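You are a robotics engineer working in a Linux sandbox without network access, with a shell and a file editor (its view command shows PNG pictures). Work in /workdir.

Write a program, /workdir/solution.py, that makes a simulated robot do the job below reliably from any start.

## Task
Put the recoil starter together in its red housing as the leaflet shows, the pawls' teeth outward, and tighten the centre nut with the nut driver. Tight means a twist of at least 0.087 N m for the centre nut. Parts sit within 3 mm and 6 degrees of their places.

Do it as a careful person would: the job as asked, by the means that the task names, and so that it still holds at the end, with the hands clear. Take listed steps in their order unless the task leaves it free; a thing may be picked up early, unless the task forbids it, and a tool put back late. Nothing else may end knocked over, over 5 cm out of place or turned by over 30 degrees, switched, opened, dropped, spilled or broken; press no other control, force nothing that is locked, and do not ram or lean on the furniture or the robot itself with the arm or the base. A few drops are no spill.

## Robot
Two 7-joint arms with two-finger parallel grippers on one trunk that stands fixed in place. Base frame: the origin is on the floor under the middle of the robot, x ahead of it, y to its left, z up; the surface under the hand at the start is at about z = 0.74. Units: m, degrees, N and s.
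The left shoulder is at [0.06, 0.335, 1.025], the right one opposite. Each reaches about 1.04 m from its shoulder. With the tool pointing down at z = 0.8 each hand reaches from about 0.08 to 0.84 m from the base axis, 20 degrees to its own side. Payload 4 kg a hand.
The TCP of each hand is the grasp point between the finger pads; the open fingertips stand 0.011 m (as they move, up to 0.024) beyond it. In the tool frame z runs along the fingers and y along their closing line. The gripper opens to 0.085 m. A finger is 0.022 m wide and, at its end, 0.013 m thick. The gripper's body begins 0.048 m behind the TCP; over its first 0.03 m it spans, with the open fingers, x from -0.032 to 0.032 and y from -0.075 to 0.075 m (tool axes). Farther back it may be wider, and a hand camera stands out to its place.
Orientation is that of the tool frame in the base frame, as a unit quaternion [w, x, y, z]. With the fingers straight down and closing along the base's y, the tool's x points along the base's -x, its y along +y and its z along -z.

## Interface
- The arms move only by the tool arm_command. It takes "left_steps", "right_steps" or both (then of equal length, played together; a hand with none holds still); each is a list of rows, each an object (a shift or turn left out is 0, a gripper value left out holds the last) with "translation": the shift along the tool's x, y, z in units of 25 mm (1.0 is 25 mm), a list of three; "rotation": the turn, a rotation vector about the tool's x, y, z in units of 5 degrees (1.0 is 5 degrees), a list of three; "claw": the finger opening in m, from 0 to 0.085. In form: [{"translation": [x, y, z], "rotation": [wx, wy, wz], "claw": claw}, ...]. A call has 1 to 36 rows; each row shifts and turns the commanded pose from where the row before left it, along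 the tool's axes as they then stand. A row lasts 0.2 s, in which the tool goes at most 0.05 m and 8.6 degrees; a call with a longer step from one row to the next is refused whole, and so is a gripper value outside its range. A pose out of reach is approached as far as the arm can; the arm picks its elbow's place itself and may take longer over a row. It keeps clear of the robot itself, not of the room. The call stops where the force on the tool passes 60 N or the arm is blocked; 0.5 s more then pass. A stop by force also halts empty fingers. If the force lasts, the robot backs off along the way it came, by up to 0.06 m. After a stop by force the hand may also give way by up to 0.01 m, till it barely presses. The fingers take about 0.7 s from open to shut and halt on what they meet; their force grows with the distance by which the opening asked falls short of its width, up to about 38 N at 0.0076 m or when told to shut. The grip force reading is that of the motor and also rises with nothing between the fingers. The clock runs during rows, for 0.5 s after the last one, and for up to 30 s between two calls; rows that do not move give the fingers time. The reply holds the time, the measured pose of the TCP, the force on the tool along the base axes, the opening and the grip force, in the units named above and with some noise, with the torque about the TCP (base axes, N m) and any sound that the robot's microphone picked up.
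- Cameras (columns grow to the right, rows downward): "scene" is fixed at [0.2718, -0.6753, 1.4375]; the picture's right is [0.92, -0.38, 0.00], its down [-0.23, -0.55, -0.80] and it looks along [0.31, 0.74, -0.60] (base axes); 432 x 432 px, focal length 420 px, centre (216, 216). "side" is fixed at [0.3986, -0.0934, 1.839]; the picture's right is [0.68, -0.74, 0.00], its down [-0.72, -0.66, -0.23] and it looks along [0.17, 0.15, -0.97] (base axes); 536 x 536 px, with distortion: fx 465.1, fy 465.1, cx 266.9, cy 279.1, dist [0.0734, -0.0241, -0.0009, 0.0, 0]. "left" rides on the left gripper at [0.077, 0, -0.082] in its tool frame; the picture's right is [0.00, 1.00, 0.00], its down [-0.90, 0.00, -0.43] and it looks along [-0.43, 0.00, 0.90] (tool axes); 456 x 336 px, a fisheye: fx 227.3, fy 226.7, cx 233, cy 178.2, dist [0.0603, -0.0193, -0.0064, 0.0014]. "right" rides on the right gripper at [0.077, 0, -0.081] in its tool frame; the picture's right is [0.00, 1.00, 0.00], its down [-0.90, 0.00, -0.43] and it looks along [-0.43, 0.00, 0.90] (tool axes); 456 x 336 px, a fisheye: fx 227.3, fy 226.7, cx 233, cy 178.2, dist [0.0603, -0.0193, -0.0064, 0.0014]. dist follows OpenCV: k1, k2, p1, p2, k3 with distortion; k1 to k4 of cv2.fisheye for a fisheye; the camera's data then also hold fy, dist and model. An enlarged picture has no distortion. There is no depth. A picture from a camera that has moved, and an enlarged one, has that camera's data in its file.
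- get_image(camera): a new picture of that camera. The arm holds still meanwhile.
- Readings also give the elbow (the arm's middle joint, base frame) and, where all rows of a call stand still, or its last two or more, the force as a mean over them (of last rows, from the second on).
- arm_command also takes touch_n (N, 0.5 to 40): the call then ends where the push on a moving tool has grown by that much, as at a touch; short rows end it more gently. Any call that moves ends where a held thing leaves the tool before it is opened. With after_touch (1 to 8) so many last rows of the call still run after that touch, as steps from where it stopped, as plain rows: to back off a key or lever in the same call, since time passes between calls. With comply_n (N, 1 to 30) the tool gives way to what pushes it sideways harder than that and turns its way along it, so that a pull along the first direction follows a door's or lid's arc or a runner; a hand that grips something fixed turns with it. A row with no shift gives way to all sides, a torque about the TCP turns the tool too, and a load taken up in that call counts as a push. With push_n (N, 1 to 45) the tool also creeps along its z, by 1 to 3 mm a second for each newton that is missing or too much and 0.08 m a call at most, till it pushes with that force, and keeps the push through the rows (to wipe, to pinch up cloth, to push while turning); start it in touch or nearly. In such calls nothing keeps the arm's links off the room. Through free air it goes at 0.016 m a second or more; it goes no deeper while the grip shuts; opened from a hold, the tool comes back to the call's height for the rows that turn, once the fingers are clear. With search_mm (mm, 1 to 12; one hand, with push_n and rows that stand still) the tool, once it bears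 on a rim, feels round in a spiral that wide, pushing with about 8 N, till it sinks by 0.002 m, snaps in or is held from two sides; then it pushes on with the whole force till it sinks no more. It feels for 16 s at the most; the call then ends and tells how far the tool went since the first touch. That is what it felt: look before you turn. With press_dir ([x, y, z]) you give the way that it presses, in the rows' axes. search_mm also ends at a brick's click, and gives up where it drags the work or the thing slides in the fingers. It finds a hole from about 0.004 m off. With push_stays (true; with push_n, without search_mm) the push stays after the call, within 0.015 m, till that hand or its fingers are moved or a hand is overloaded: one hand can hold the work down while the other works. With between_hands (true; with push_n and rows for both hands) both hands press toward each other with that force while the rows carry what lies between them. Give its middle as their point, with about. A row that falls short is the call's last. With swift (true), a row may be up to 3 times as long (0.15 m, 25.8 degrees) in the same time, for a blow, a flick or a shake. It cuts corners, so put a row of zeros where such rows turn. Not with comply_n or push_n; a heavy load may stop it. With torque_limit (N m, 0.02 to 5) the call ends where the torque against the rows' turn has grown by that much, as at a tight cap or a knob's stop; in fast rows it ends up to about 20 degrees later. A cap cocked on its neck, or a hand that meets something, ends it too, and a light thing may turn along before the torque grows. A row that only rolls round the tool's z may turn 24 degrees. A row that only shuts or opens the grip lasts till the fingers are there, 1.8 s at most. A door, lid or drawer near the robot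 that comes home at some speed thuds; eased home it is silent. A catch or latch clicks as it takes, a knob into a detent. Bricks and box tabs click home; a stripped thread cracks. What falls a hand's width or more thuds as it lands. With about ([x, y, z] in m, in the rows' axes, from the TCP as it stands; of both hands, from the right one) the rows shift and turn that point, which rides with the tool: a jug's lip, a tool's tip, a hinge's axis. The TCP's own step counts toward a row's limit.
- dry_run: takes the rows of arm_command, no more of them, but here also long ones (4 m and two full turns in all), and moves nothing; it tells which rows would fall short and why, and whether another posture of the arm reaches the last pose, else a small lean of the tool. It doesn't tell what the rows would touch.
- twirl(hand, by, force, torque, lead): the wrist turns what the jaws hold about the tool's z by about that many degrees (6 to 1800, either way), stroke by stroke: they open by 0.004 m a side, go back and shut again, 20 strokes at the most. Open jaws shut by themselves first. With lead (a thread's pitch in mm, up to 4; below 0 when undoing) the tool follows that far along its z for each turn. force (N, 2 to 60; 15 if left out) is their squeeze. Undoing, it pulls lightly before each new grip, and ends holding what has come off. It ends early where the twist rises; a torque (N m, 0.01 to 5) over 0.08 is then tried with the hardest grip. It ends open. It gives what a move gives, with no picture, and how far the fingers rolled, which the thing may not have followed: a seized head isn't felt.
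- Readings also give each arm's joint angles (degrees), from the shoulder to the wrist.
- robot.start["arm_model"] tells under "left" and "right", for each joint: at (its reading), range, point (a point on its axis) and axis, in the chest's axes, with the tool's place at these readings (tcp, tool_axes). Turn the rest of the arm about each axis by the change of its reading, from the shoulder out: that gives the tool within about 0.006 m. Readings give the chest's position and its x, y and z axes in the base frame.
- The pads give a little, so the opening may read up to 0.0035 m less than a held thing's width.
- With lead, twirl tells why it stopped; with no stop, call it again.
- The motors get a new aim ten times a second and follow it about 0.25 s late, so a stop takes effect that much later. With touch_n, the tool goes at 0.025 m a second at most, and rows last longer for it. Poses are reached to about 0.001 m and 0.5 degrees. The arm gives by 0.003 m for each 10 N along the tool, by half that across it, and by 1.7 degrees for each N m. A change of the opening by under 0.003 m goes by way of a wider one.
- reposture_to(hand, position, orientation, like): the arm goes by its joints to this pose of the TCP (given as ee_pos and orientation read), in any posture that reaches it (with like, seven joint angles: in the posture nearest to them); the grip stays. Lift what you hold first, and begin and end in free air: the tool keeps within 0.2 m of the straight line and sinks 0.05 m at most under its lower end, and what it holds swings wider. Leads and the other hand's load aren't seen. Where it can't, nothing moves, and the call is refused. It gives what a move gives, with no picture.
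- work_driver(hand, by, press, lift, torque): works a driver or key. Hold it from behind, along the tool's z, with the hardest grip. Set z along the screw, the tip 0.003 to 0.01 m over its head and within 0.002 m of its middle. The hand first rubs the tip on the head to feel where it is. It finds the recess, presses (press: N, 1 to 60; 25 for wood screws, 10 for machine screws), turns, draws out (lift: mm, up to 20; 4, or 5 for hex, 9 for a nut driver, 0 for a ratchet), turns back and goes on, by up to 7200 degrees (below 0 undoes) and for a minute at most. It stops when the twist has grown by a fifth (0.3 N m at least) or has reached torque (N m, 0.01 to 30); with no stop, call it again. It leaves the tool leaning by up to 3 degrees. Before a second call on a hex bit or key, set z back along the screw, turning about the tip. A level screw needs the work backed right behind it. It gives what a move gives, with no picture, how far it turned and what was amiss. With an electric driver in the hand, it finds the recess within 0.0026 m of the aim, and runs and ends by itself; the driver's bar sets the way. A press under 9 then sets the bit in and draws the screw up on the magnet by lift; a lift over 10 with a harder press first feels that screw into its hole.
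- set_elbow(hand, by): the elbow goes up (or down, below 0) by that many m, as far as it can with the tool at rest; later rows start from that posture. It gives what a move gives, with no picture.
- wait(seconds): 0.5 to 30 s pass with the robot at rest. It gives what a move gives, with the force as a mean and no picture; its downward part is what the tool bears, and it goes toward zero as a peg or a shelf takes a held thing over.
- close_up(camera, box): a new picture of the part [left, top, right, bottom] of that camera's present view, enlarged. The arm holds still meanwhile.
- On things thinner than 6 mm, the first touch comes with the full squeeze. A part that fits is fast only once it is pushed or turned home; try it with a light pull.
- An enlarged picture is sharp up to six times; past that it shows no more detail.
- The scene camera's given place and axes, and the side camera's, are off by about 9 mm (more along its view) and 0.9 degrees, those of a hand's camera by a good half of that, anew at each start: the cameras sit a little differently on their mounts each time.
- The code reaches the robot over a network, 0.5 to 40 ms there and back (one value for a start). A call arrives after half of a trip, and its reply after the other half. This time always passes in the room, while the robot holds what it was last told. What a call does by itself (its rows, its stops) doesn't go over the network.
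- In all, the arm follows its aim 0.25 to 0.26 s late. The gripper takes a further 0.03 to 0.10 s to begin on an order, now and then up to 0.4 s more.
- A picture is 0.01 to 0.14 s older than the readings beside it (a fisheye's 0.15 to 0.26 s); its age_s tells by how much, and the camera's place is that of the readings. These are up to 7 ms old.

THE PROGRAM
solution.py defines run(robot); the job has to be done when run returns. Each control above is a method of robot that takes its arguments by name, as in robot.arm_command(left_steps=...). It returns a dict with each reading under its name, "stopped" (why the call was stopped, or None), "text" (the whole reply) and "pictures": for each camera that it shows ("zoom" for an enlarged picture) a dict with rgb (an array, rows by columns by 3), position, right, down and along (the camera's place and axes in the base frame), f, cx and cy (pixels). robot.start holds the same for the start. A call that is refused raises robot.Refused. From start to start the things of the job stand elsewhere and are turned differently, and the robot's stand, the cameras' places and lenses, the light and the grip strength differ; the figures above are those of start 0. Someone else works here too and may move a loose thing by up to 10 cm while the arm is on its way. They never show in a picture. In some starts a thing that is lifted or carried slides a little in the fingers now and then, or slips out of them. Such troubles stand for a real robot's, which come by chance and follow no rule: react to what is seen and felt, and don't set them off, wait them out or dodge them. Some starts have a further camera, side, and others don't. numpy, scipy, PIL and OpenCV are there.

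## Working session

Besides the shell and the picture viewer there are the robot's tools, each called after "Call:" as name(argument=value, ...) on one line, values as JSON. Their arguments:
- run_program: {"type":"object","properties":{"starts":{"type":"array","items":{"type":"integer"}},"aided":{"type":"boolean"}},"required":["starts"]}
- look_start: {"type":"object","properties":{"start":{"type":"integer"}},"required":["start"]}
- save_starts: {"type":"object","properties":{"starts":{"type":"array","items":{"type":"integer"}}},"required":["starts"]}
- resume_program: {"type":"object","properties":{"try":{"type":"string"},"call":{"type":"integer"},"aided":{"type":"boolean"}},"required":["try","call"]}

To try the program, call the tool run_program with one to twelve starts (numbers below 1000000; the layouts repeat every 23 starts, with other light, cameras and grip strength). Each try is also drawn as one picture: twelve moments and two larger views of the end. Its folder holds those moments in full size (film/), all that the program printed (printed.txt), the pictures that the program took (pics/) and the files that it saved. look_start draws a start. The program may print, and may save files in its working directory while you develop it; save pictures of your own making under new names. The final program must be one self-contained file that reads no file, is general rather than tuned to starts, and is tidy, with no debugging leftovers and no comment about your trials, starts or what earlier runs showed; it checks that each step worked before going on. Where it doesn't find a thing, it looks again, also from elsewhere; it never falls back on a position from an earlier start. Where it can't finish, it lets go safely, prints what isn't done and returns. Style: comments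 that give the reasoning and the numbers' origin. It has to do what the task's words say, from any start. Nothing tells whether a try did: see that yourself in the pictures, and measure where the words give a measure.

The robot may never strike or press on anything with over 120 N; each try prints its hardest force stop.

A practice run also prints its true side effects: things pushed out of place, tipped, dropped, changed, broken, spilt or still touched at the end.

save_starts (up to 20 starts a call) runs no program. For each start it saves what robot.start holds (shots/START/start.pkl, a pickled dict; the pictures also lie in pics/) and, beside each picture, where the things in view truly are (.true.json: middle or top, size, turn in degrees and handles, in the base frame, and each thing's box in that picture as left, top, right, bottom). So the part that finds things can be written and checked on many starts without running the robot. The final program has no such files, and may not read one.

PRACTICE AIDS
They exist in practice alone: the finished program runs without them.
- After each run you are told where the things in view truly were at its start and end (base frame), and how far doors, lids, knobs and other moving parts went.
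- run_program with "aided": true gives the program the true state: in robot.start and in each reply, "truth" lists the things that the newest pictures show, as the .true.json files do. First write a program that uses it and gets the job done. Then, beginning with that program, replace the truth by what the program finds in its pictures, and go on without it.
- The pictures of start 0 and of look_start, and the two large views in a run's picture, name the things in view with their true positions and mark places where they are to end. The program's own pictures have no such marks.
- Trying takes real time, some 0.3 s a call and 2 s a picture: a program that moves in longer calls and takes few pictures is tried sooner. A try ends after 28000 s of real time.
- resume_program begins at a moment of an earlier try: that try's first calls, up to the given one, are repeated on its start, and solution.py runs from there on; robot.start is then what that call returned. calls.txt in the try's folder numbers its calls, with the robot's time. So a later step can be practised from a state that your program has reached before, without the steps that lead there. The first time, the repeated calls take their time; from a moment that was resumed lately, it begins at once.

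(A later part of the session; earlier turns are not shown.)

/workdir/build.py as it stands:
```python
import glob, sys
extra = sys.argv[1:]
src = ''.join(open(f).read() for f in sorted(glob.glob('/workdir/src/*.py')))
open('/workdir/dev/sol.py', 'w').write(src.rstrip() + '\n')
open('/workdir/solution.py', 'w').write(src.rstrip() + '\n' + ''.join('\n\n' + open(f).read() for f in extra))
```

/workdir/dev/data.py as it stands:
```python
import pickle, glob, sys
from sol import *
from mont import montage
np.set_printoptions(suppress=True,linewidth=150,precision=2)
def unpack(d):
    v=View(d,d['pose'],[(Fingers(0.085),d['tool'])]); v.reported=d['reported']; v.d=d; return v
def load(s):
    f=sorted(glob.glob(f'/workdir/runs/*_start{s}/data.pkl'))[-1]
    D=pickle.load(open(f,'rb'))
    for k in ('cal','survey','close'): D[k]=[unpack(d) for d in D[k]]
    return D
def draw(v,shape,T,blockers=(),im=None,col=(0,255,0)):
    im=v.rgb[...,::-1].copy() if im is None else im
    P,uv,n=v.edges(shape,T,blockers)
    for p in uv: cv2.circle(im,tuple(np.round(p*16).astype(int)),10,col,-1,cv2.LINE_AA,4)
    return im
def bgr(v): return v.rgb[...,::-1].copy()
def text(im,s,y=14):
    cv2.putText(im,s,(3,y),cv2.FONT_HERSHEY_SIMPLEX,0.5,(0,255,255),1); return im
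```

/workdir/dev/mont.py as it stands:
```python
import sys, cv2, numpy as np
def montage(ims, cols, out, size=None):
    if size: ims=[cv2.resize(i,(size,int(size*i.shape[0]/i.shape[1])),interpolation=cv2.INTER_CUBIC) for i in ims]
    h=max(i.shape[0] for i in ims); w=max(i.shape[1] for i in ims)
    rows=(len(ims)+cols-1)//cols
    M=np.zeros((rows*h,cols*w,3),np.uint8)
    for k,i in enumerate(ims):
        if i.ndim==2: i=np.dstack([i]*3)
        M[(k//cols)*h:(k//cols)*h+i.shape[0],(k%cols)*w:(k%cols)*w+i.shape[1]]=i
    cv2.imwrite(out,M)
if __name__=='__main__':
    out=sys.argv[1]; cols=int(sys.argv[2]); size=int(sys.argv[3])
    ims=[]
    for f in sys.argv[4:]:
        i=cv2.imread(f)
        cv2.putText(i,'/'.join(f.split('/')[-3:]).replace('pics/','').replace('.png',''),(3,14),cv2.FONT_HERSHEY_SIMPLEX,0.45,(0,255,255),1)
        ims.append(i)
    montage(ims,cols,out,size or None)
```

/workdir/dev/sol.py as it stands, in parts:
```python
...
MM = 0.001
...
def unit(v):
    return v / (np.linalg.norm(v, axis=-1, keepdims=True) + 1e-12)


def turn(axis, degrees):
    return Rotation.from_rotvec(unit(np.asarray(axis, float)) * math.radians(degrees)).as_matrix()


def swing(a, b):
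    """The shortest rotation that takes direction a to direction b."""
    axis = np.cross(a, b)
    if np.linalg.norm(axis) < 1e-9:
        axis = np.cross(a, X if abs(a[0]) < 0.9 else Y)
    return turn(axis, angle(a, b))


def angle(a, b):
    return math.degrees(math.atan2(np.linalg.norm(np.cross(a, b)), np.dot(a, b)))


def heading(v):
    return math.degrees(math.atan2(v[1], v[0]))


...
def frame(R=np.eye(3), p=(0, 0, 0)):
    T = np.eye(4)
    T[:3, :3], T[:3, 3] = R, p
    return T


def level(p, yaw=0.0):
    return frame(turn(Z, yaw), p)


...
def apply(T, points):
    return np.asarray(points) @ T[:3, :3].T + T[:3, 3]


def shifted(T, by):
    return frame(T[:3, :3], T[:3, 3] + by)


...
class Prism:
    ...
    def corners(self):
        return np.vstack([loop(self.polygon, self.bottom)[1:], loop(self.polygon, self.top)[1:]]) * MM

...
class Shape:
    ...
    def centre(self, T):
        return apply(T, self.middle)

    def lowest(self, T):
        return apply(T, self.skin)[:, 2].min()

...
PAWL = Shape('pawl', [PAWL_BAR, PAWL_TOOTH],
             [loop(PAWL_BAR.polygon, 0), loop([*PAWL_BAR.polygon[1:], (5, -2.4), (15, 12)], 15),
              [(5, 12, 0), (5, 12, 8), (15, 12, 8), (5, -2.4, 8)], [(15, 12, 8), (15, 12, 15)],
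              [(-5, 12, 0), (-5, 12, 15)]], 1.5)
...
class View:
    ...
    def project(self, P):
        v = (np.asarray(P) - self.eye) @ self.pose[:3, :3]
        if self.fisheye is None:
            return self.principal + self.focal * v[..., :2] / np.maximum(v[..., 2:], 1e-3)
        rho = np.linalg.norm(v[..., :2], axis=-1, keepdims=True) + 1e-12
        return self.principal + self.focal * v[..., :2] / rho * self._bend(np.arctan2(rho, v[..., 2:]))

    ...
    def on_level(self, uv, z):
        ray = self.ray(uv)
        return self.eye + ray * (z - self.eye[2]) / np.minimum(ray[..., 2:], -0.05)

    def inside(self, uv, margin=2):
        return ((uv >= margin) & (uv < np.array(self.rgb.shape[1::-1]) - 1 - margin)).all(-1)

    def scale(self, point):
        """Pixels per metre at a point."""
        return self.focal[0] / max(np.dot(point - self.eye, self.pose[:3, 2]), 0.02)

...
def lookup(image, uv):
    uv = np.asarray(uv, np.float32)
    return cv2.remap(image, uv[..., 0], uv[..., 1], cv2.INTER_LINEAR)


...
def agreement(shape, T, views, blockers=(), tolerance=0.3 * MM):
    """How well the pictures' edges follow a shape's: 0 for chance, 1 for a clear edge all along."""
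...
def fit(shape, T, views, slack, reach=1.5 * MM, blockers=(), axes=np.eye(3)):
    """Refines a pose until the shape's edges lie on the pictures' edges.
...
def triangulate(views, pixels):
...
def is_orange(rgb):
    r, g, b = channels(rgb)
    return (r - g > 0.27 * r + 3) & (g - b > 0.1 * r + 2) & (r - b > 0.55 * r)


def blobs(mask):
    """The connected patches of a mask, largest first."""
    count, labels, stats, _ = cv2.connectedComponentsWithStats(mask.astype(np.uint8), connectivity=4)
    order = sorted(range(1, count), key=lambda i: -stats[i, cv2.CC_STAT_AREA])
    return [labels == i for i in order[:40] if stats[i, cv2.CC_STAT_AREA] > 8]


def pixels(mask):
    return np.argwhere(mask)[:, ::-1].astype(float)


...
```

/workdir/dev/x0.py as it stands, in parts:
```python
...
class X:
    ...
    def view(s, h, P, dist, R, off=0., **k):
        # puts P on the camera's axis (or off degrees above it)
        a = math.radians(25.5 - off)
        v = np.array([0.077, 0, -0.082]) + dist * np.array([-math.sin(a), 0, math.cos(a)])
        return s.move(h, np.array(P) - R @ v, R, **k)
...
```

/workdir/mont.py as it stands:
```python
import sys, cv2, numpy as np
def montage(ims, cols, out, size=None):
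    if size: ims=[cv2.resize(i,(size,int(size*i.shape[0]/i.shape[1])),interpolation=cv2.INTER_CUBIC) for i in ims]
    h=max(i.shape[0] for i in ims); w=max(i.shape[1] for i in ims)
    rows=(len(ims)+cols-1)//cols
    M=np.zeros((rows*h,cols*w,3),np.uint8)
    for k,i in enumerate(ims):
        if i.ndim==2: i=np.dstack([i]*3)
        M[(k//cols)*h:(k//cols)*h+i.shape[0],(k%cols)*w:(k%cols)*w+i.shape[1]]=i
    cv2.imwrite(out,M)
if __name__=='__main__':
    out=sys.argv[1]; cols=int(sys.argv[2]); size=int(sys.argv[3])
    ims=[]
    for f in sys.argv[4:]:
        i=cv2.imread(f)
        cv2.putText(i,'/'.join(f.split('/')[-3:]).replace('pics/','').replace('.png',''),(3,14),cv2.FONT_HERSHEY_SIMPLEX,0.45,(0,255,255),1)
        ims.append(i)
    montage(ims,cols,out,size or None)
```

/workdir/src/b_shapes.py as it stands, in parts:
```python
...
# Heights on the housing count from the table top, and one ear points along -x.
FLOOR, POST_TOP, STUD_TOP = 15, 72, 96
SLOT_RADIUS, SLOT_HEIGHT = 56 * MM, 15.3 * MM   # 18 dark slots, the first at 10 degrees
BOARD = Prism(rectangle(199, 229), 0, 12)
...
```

View /workdir/runs/008_start7/film.png

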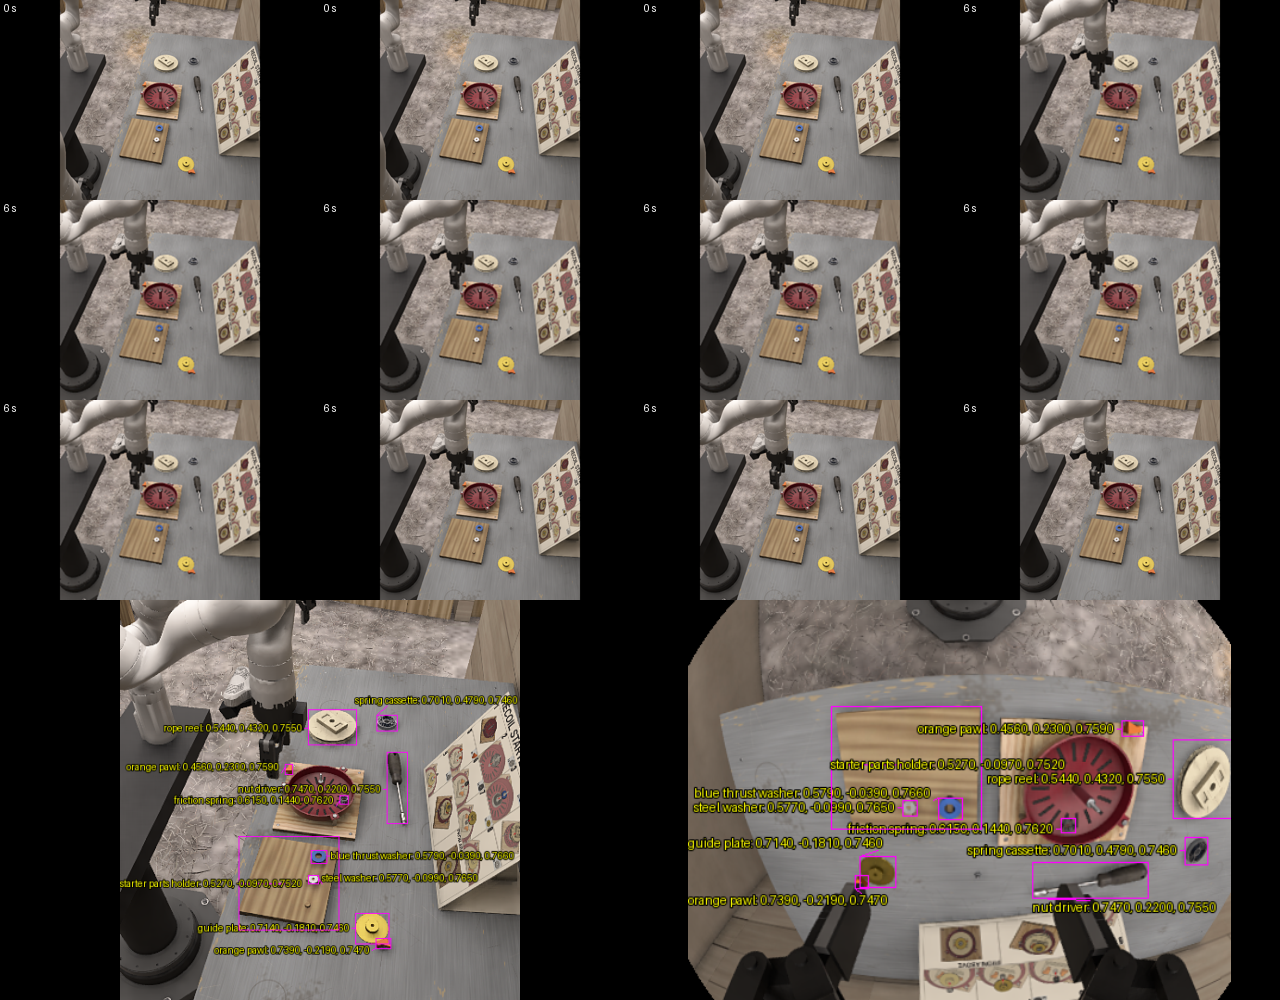

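```bash
cd /workdir
sed -i 's/FLOOR, POST_TOP, STUD_TOP = 15, 72, 96/FLOOR, POST_TOP, STUD_TOP = 16, 72, 96/; s/56 \* MM, 15.3 \* MM/56 * MM, 16 * MM/' src/b_shapes.py && python3 build.py dev/collect.py && cd dev && python3 -c "
from data import *
ims=[]
for s in (0,1,2,3,4,5,6,8,9,10,11):
    D=load(s)
    for t in D['truth']:
        if 'pawl' in t['name']:
            V=[v for v in D['close'] if np.allclose(v.d['centre'],t['centre'])]
            if V: ims.append(text(bgr(V[0])[100:356,100:356].copy(),f\"{s} y{t['yaw']} t{t['tilt']}\"))
montage(ims,8,'../v/a.png',200)
"
```

```text
(no output)
```

View /workdir/v/a.png

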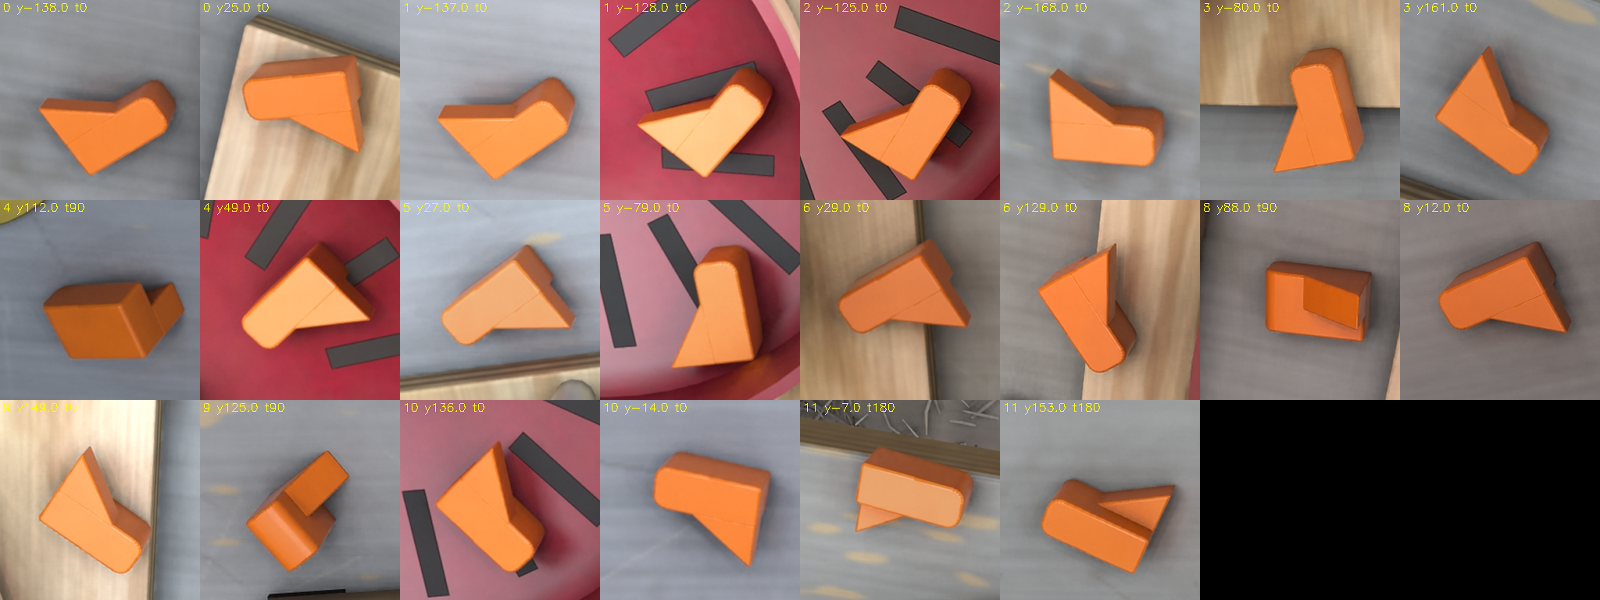

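```bash
cd /workdir/dev && cat >> data.py <<'EOF'
STARTS=(0,1,2,3,4,5,6,8,9,10,11)
def pairs(name):
    for s in STARTS:
        D=load(s)
        for t in D['truth']:
            if name in t['name']:
                V=[v for v in D['close'] if np.allclose(v.d['centre'],t['centre'])]
                if len(V)==2: yield s,t,V,D
EOF
python3 -c "
from data import *
ims=[]
for s,t,V,D in pairs('pawl'):
    v=V[1]; im=bgr(v); m=is_orange(v.rgb)
    c,_=cv2.findContours(m.astype(np.uint8),cv2.RETR_LIST,cv2.CHAIN_APPROX_NONE); cv2.drawContours(im,c,-1,(255,0,0),2)
    ims.append(text(im,str(s)))
    print(s,v.rgb[220:236,220:236].reshape(-1,3).mean(0).round(),end=';')
montage(ims,8,'../v/a.png',200)
"
```

```text
0 [129.  69.  41.];0 [255. 160.  94.];1 [129.  80.  58.];1 [137.  55.  18.];2 [136.  54.  16.];2 [114.  79.  64.];3 [246. 130.  57.];3 [151. 119. 101.];4 [181.  92.  30.];4 [255. 169. 107.];5 [238. 157.  94.];5 [249. 162.  97.];6 [231. 129.  74.];6 [221. 128.  76.];8 [200.  90.  24.];8 [229. 119.  60.];9 [198. 148. 112.];9 [135. 110.  97.];10 [174. 105.  84.];10 [255. 154.  80.];11 [252. 179. 121.];11 [189. 103.  59.];
```

View /workdir/v/a.png

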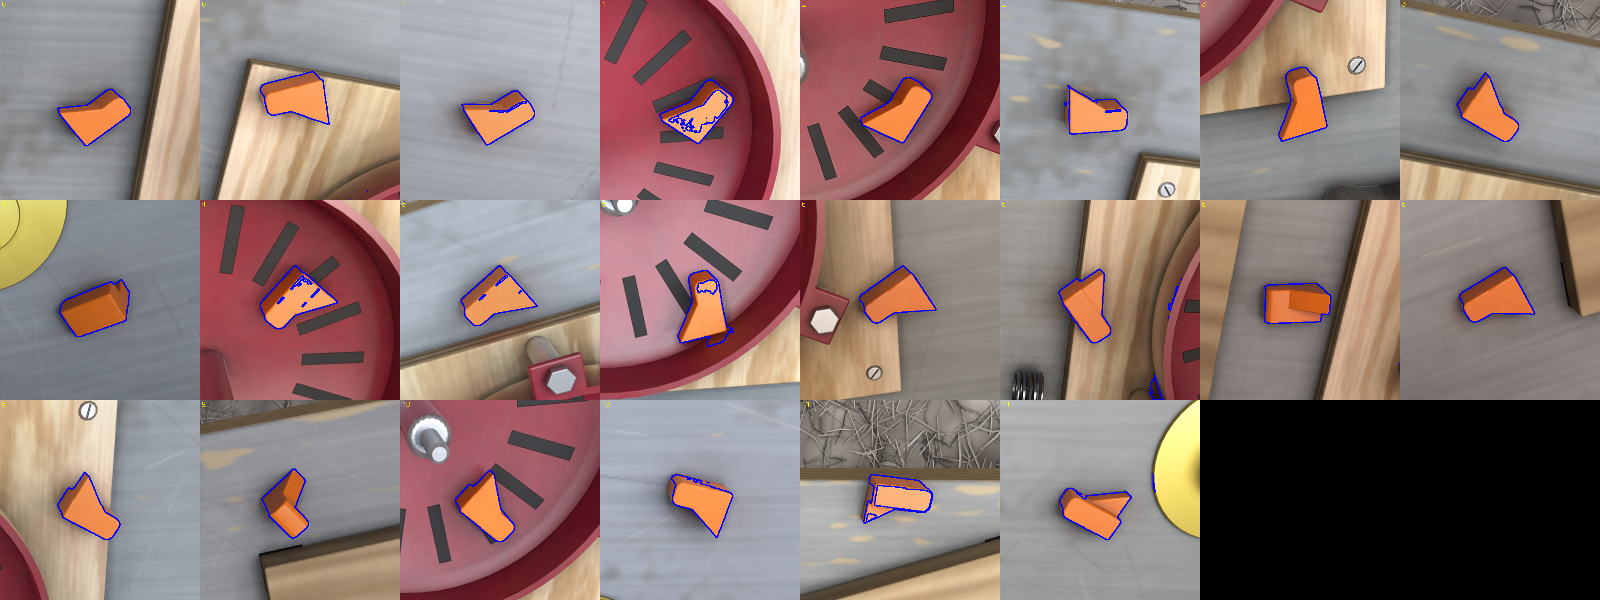

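```bash
cd /workdir/dev && cat > loc.py <<'EOF'
from data import *
import time
PAWL_RESTS=[-Z,Z,-X,Y,-Y,unit(np.array([.91,-.41,0])),unit(np.array([.62,0,-.78]))]
def filled(mask):
    m=cv2.morphologyEx(mask.astype(np.uint8),cv2.MORPH_CLOSE,np.ones((5,5),np.uint8))
    c,_=cv2.findContours(m,cv2.RETR_EXTERNAL,cv2.CHAIN_APPROX_SIMPLE)
    return cv2.drawContours(m,c,-1,1,-1)>0
def silhouette(view,T,shape=PAWL):
    m=np.zeros(view.rgb.shape[:2],np.uint8)
    for s in shape.solids:
        cv2.fillConvexPoly(m,cv2.convexHull(np.round(view.project(apply(T,s.corners()))*8).astype(np.int32)),1,shift=3)
    return m>0
def locate_pawl(V,guess):
    masks=[]
    for v in V:
        B=[b for b in blobs(filled(is_orange(v.rgb))) if b.sum()>120*(MM*v.scale(guess))**2]
        masks.append(min(B,key=lambda b:np.linalg.norm(pixels(b).mean(0)-v.project(guess))))
    cs=[pixels(m).mean(0) for m in masks]
    P=triangulate(V,cs)
    C=[]
    for k,d in enumerate(PAWL_RESTS):
        for yaw in range(0,360,10):
            R=turn(Z,yaw)@swing(d,-Z); T=frame(R,P-R@PAWL.middle)
            own=[cv2.moments(silhouette(v,T).astype(np.uint8)) for v in V]
            Q=triangulate(V,[(m['m10']/m['m00'],m['m01']/m['m00']) for m in own])
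            T=shifted(T,P-Q)
            S=[silhouette(v,T) for v in V]
            C.append((np.mean([(s&m).sum()/(s|m).sum() for s,m in zip(S,masks)]),k,yaw,T))
    C.sort(key=lambda c:-c[0])
    out=[]
    for iou,k,yaw,T in C[:4]:
        T=fit(PAWL,T,V,[3*MM]*3+[4,4,10],2*MM)
        S=[silhouette(v,T) for v in V]
        out.append((agreement(PAWL,T,V),np.mean([(s&m).sum()/(s|m).sum() for s,m in zip(S,masks)]),k,T))
    out.sort(key=lambda c:-c[0]-c[1])
    return out,C
if __name__=='__main__':
    ims=[];res=[]
    for s,t,V,D in pairs('pawl'):
        t0=time.time(); out,C=locate_pawl(V,np.array(t['centre']))
        a,iou,k,T=out[0]
        print(s,t['tilt'],t['yaw'],'->',k,round(heading(T[:3,0])),round(angle(T[:3,:3]@PAWL_RESTS[k],-Z),1),(PAWL.centre(T)-t['centre'])*1000,round((PAWL.lowest(T)-.74)*1000,1),round(a,2),round(iou,2),'other',[(c[1],round(c[0],2)) for c in C if c[1]!=k][0],round(time.time()-t0,1))
        ims.append(cv2.resize(draw(V[0],PAWL,T)[128:328,128:328],(260,260)));res.append((s,t,k,T))
    montage(ims,6,'../v/a.png'); pickle.dump(res,open('pawls.pkl','wb'))
EOF
python3 loc.py
```

```text
0 0 -138.0 -> 0 -139 0.2 [ 0.68 -0.01 -1.16] -1.7 0.87 0.93 other (6, np.float64(0.81)) 2.0
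0 0 25.0 -> 0 25 0.7 [ 0.4  -0.49 -0.2 ] 11.2 0.79 0.93 other (1, np.float64(0.78)) 1.9
1 0 -137.0 -> 0 -137 0.4 [0.28 0.66 0.31] -0.3 0.87 0.93 other (6, np.float64(0.83)) 1.9
1 0 -128.0 -> 0 -128 1.0 [0.   0.33 0.3 ] 15.6 0.88 0.62 other (5, np.float64(0.49)) 2.0
2 0 -125.0 -> 0 -125 0.8 [ 0.31 -0.23 -0.18] 15.2 0.89 0.96 other (6, np.float64(0.8)) 2.0
2 0 -168.0 -> 0 -168 2.9 [-0.15  0.36  0.99] -0.1 0.76 0.87 other (6, np.float64(0.81)) 2.0
3 0 -80.0 -> 0 -80 1.7 [-0.6  -0.8   1.14] 12.3 0.86 0.95 other (1, np.float64(0.81)) 1.7
3 0 161.0 -> 0 162 2.4 [0.55 0.03 0.4 ] -0.6 0.83 0.93 other (6, np.float64(0.79)) 1.8
4 90 112.0 -> 5 113 0.5 [ 0.65  0.26 -1.96] -2.2 0.72 0.92 other (2, np.float64(0.84)) 2.1
4 0 49.0 -> 0 49 0.9 [ 0.81  0.1  -0.13] 15.1 0.82 0.95 other (1, np.float64(0.77)) 1.8Traceback (most recent call last):
  File "/workdir/dev/loc.py", line 40, in <module>
    t0=time.time(); out,C=locate_pawl(V,np.array(t['centre']))
                          ~~~~~~~~~~~^^^^^^^^^^^^^^^^^^^^^^^^^
  File "/workdir/dev/loc.py", line 17, in locate_pawl
    masks.append(min(B,key=lambda b:np.linalg.norm(pixels(b).mean(0)-v.project(guess))))
                 ~~~^^^^^^^^^^^^^^^^^^^^^^^^^^^^^^^^^^^^^^^^^^^^^^^^^^^^^^^^^^^^^^^^^^^
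ValueError: min() iterable argument is empty
```

View /workdir/v/a.png

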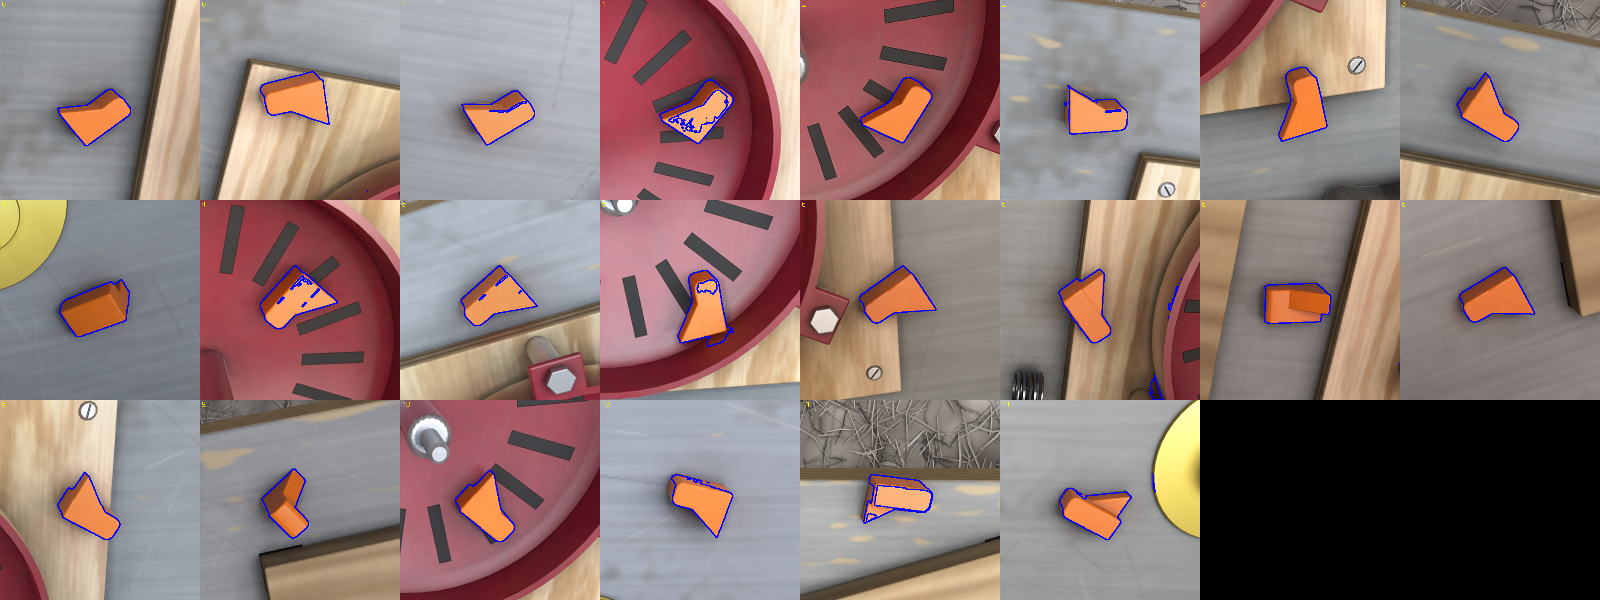

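```bash
cd /workdir/dev && python3 -c "
from data import *
import matplotlib
" 2>&1 | tail -1; cat > col.py <<'EOF'
from data import *
im=np.full((700,1000,3),255,np.uint8)
def plot(px,col):
    r,g,b=px.T.astype(float); h=(g-b)/np.maximum(r-b,1); s=(r-b)/np.maximum(r,1)
    k=(r-b>25)
    u=((h[k]+0.4)/1.5*1000).astype(int).clip(0,999); v=(699-s[k]*700).astype(int).clip(0,699); im[v,u]=col
P=[]
for s in STARTS:
    D=load(s)
    pw=[t for t in D['truth'] if 'pawl' in t['name']]
    for v in D['survey']+D['close']:
        if v.d.get('name')=='leaflet': continue
        rgb=cv2.GaussianBlur(v.rgb,(0,0),0.8)
        g=np.dstack(np.meshgrid(np.arange(456),np.arange(456)))[::4,::4]; W=v.on_level(g,0.755)
        m=(W[...,0]<0.8)&(W[...,0]>0.37)
        for t in pw: m&=np.linalg.norm(W-t['centre'],axis=2)>0.025
        plot(rgb[::4,::4][m],(200,120,0))
        for t in pw:
            if t['tilt']==0:
                T=level(np.array(t['centre'])-7.5*MM*Z,t['yaw']); q=apply(T,np.array([(x,y,15) for x in (-7,-5,-3) for y in np.arange(-8,9,.5)])*MM); uv=v.project(q)
                if v.inside(uv).all(): P.append(lookup(rgb,uv[None])[0])
plot(np.vstack(P),(0,0,255))
for h in np.arange(-.4,1.1,.1): cv2.putText(im,f'{h:.1f}',(int((h+.4)/1.5*1000),690),0,.4,(0,0,0))
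for s in np.arange(0,1,.1): cv2.putText(im,f'{s:.1f}',(0,int(699-s*700)),0,.4,(0,0,0))
cv2.imwrite('../v/a.png',im)
P=np.array([p.mean(0) for p in P]); sat=(P[:,0]-P[:,2])/P[:,0]; print(P[np.argsort(sat)[:15]].round())
EOF
python3 col.py
```

```text
ModuleNotFoundError: No module named 'matplotlib'
[[255. 233. 190.]
 [255. 230. 188.]
 [250. 218. 183.]
 [252. 213. 177.]
 [248. 198. 155.]
 [230. 180. 139.]
 [255. 202. 153.]
 [255. 205. 150.]
 [255. 187. 148.]
 [252. 183. 140.]
 [230. 166. 128.]
 [251. 181. 138.]
 [255. 203. 139.]
 [255. 174. 131.]
 [243. 175. 120.]]
```

View /workdir/v/a.png

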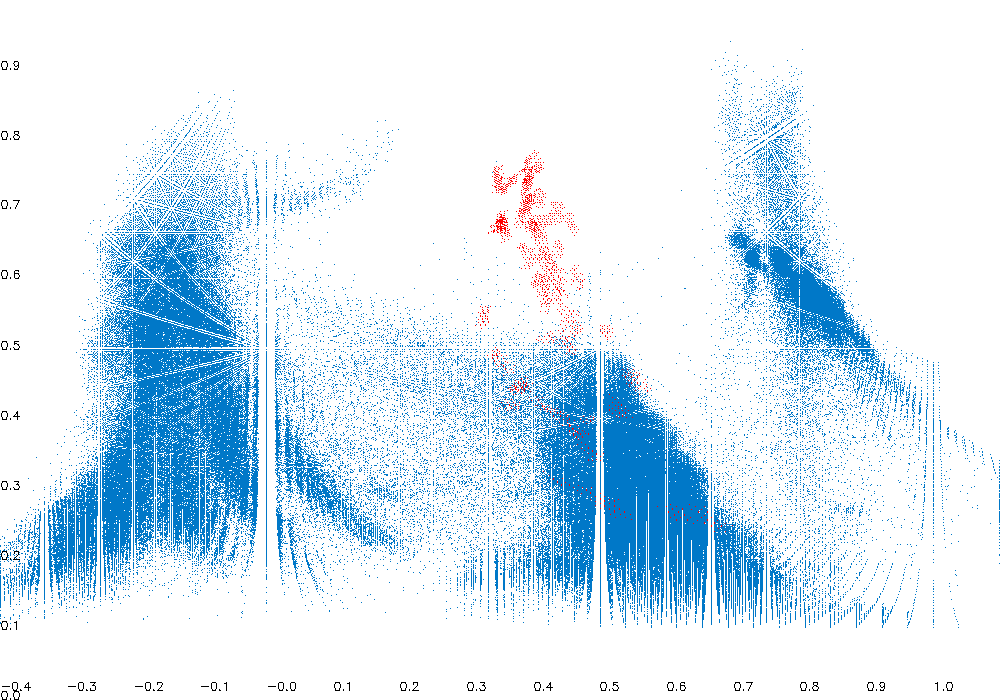

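```bash
cd /workdir && ls runs/008_start5/pics | grep png | tr '\n' ' '; cat runs/008_start5/pics/$(ls runs/008_start5/pics | grep left.json | head -1) | tr -d ' \n'; echo; python3 mont.py v/a.png 4 400 $(ls runs/008_start5/pics/*left.png runs/008_start5/pics/*right.png | tail -8)
```

```text
000_left.png 000_right.png 000_scene.png 000_side.png 003_right.png 006_zoom.png 008_zoom.png 011_zoom.png 013_zoom.png 017_zoom.png 020_zoom.png 022_zoom.png 025_zoom.png 028_zoom.png 029_zoom.png 030_zoom.png 031_left.png 033_zoom.png 034_zoom.png 035_zoom.png 036_left.png 038_zoom.png 039_zoom.png 040_zoom.png 041_left.png 045_zoom.png 046_zoom.png 047_zoom.png 048_right.png 051_zoom.png 052_zoom.png 053_zoom.png 054_right.png 056_zoom.png 057_zoom.png 058_zoom.png 059_right.png 062_zoom.png 064_zoom.png 066_zoom.png 069_zoom.png 071_zoom.png 073_zoom.png 076_zoom.png 078_zoom.png 080_zoom.png 083_zoom.png 087_zoom.png 089_zoom.png 091_zoom.png 094_zoom.png 096_zoom.png 098_zoom.png 101_zoom.png 103_zoom.png 105_zoom.png 108_zoom.png 110_zoom.png 112_zoom.png {"position":[0.3758,0.3023,1.1146],"right":[0.001,1.0,0.0005],"down":[0.9013,-0.0012,0.4332],"along":[0.4332,0.0,-0.9013],"f":227.3,"cx":233.0,"cy":178.2,"fy":226.7,"dist":[0.0603,-0.0193,-0.0064,0.0014],"model":"fisheye","age_s":0.213}
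```

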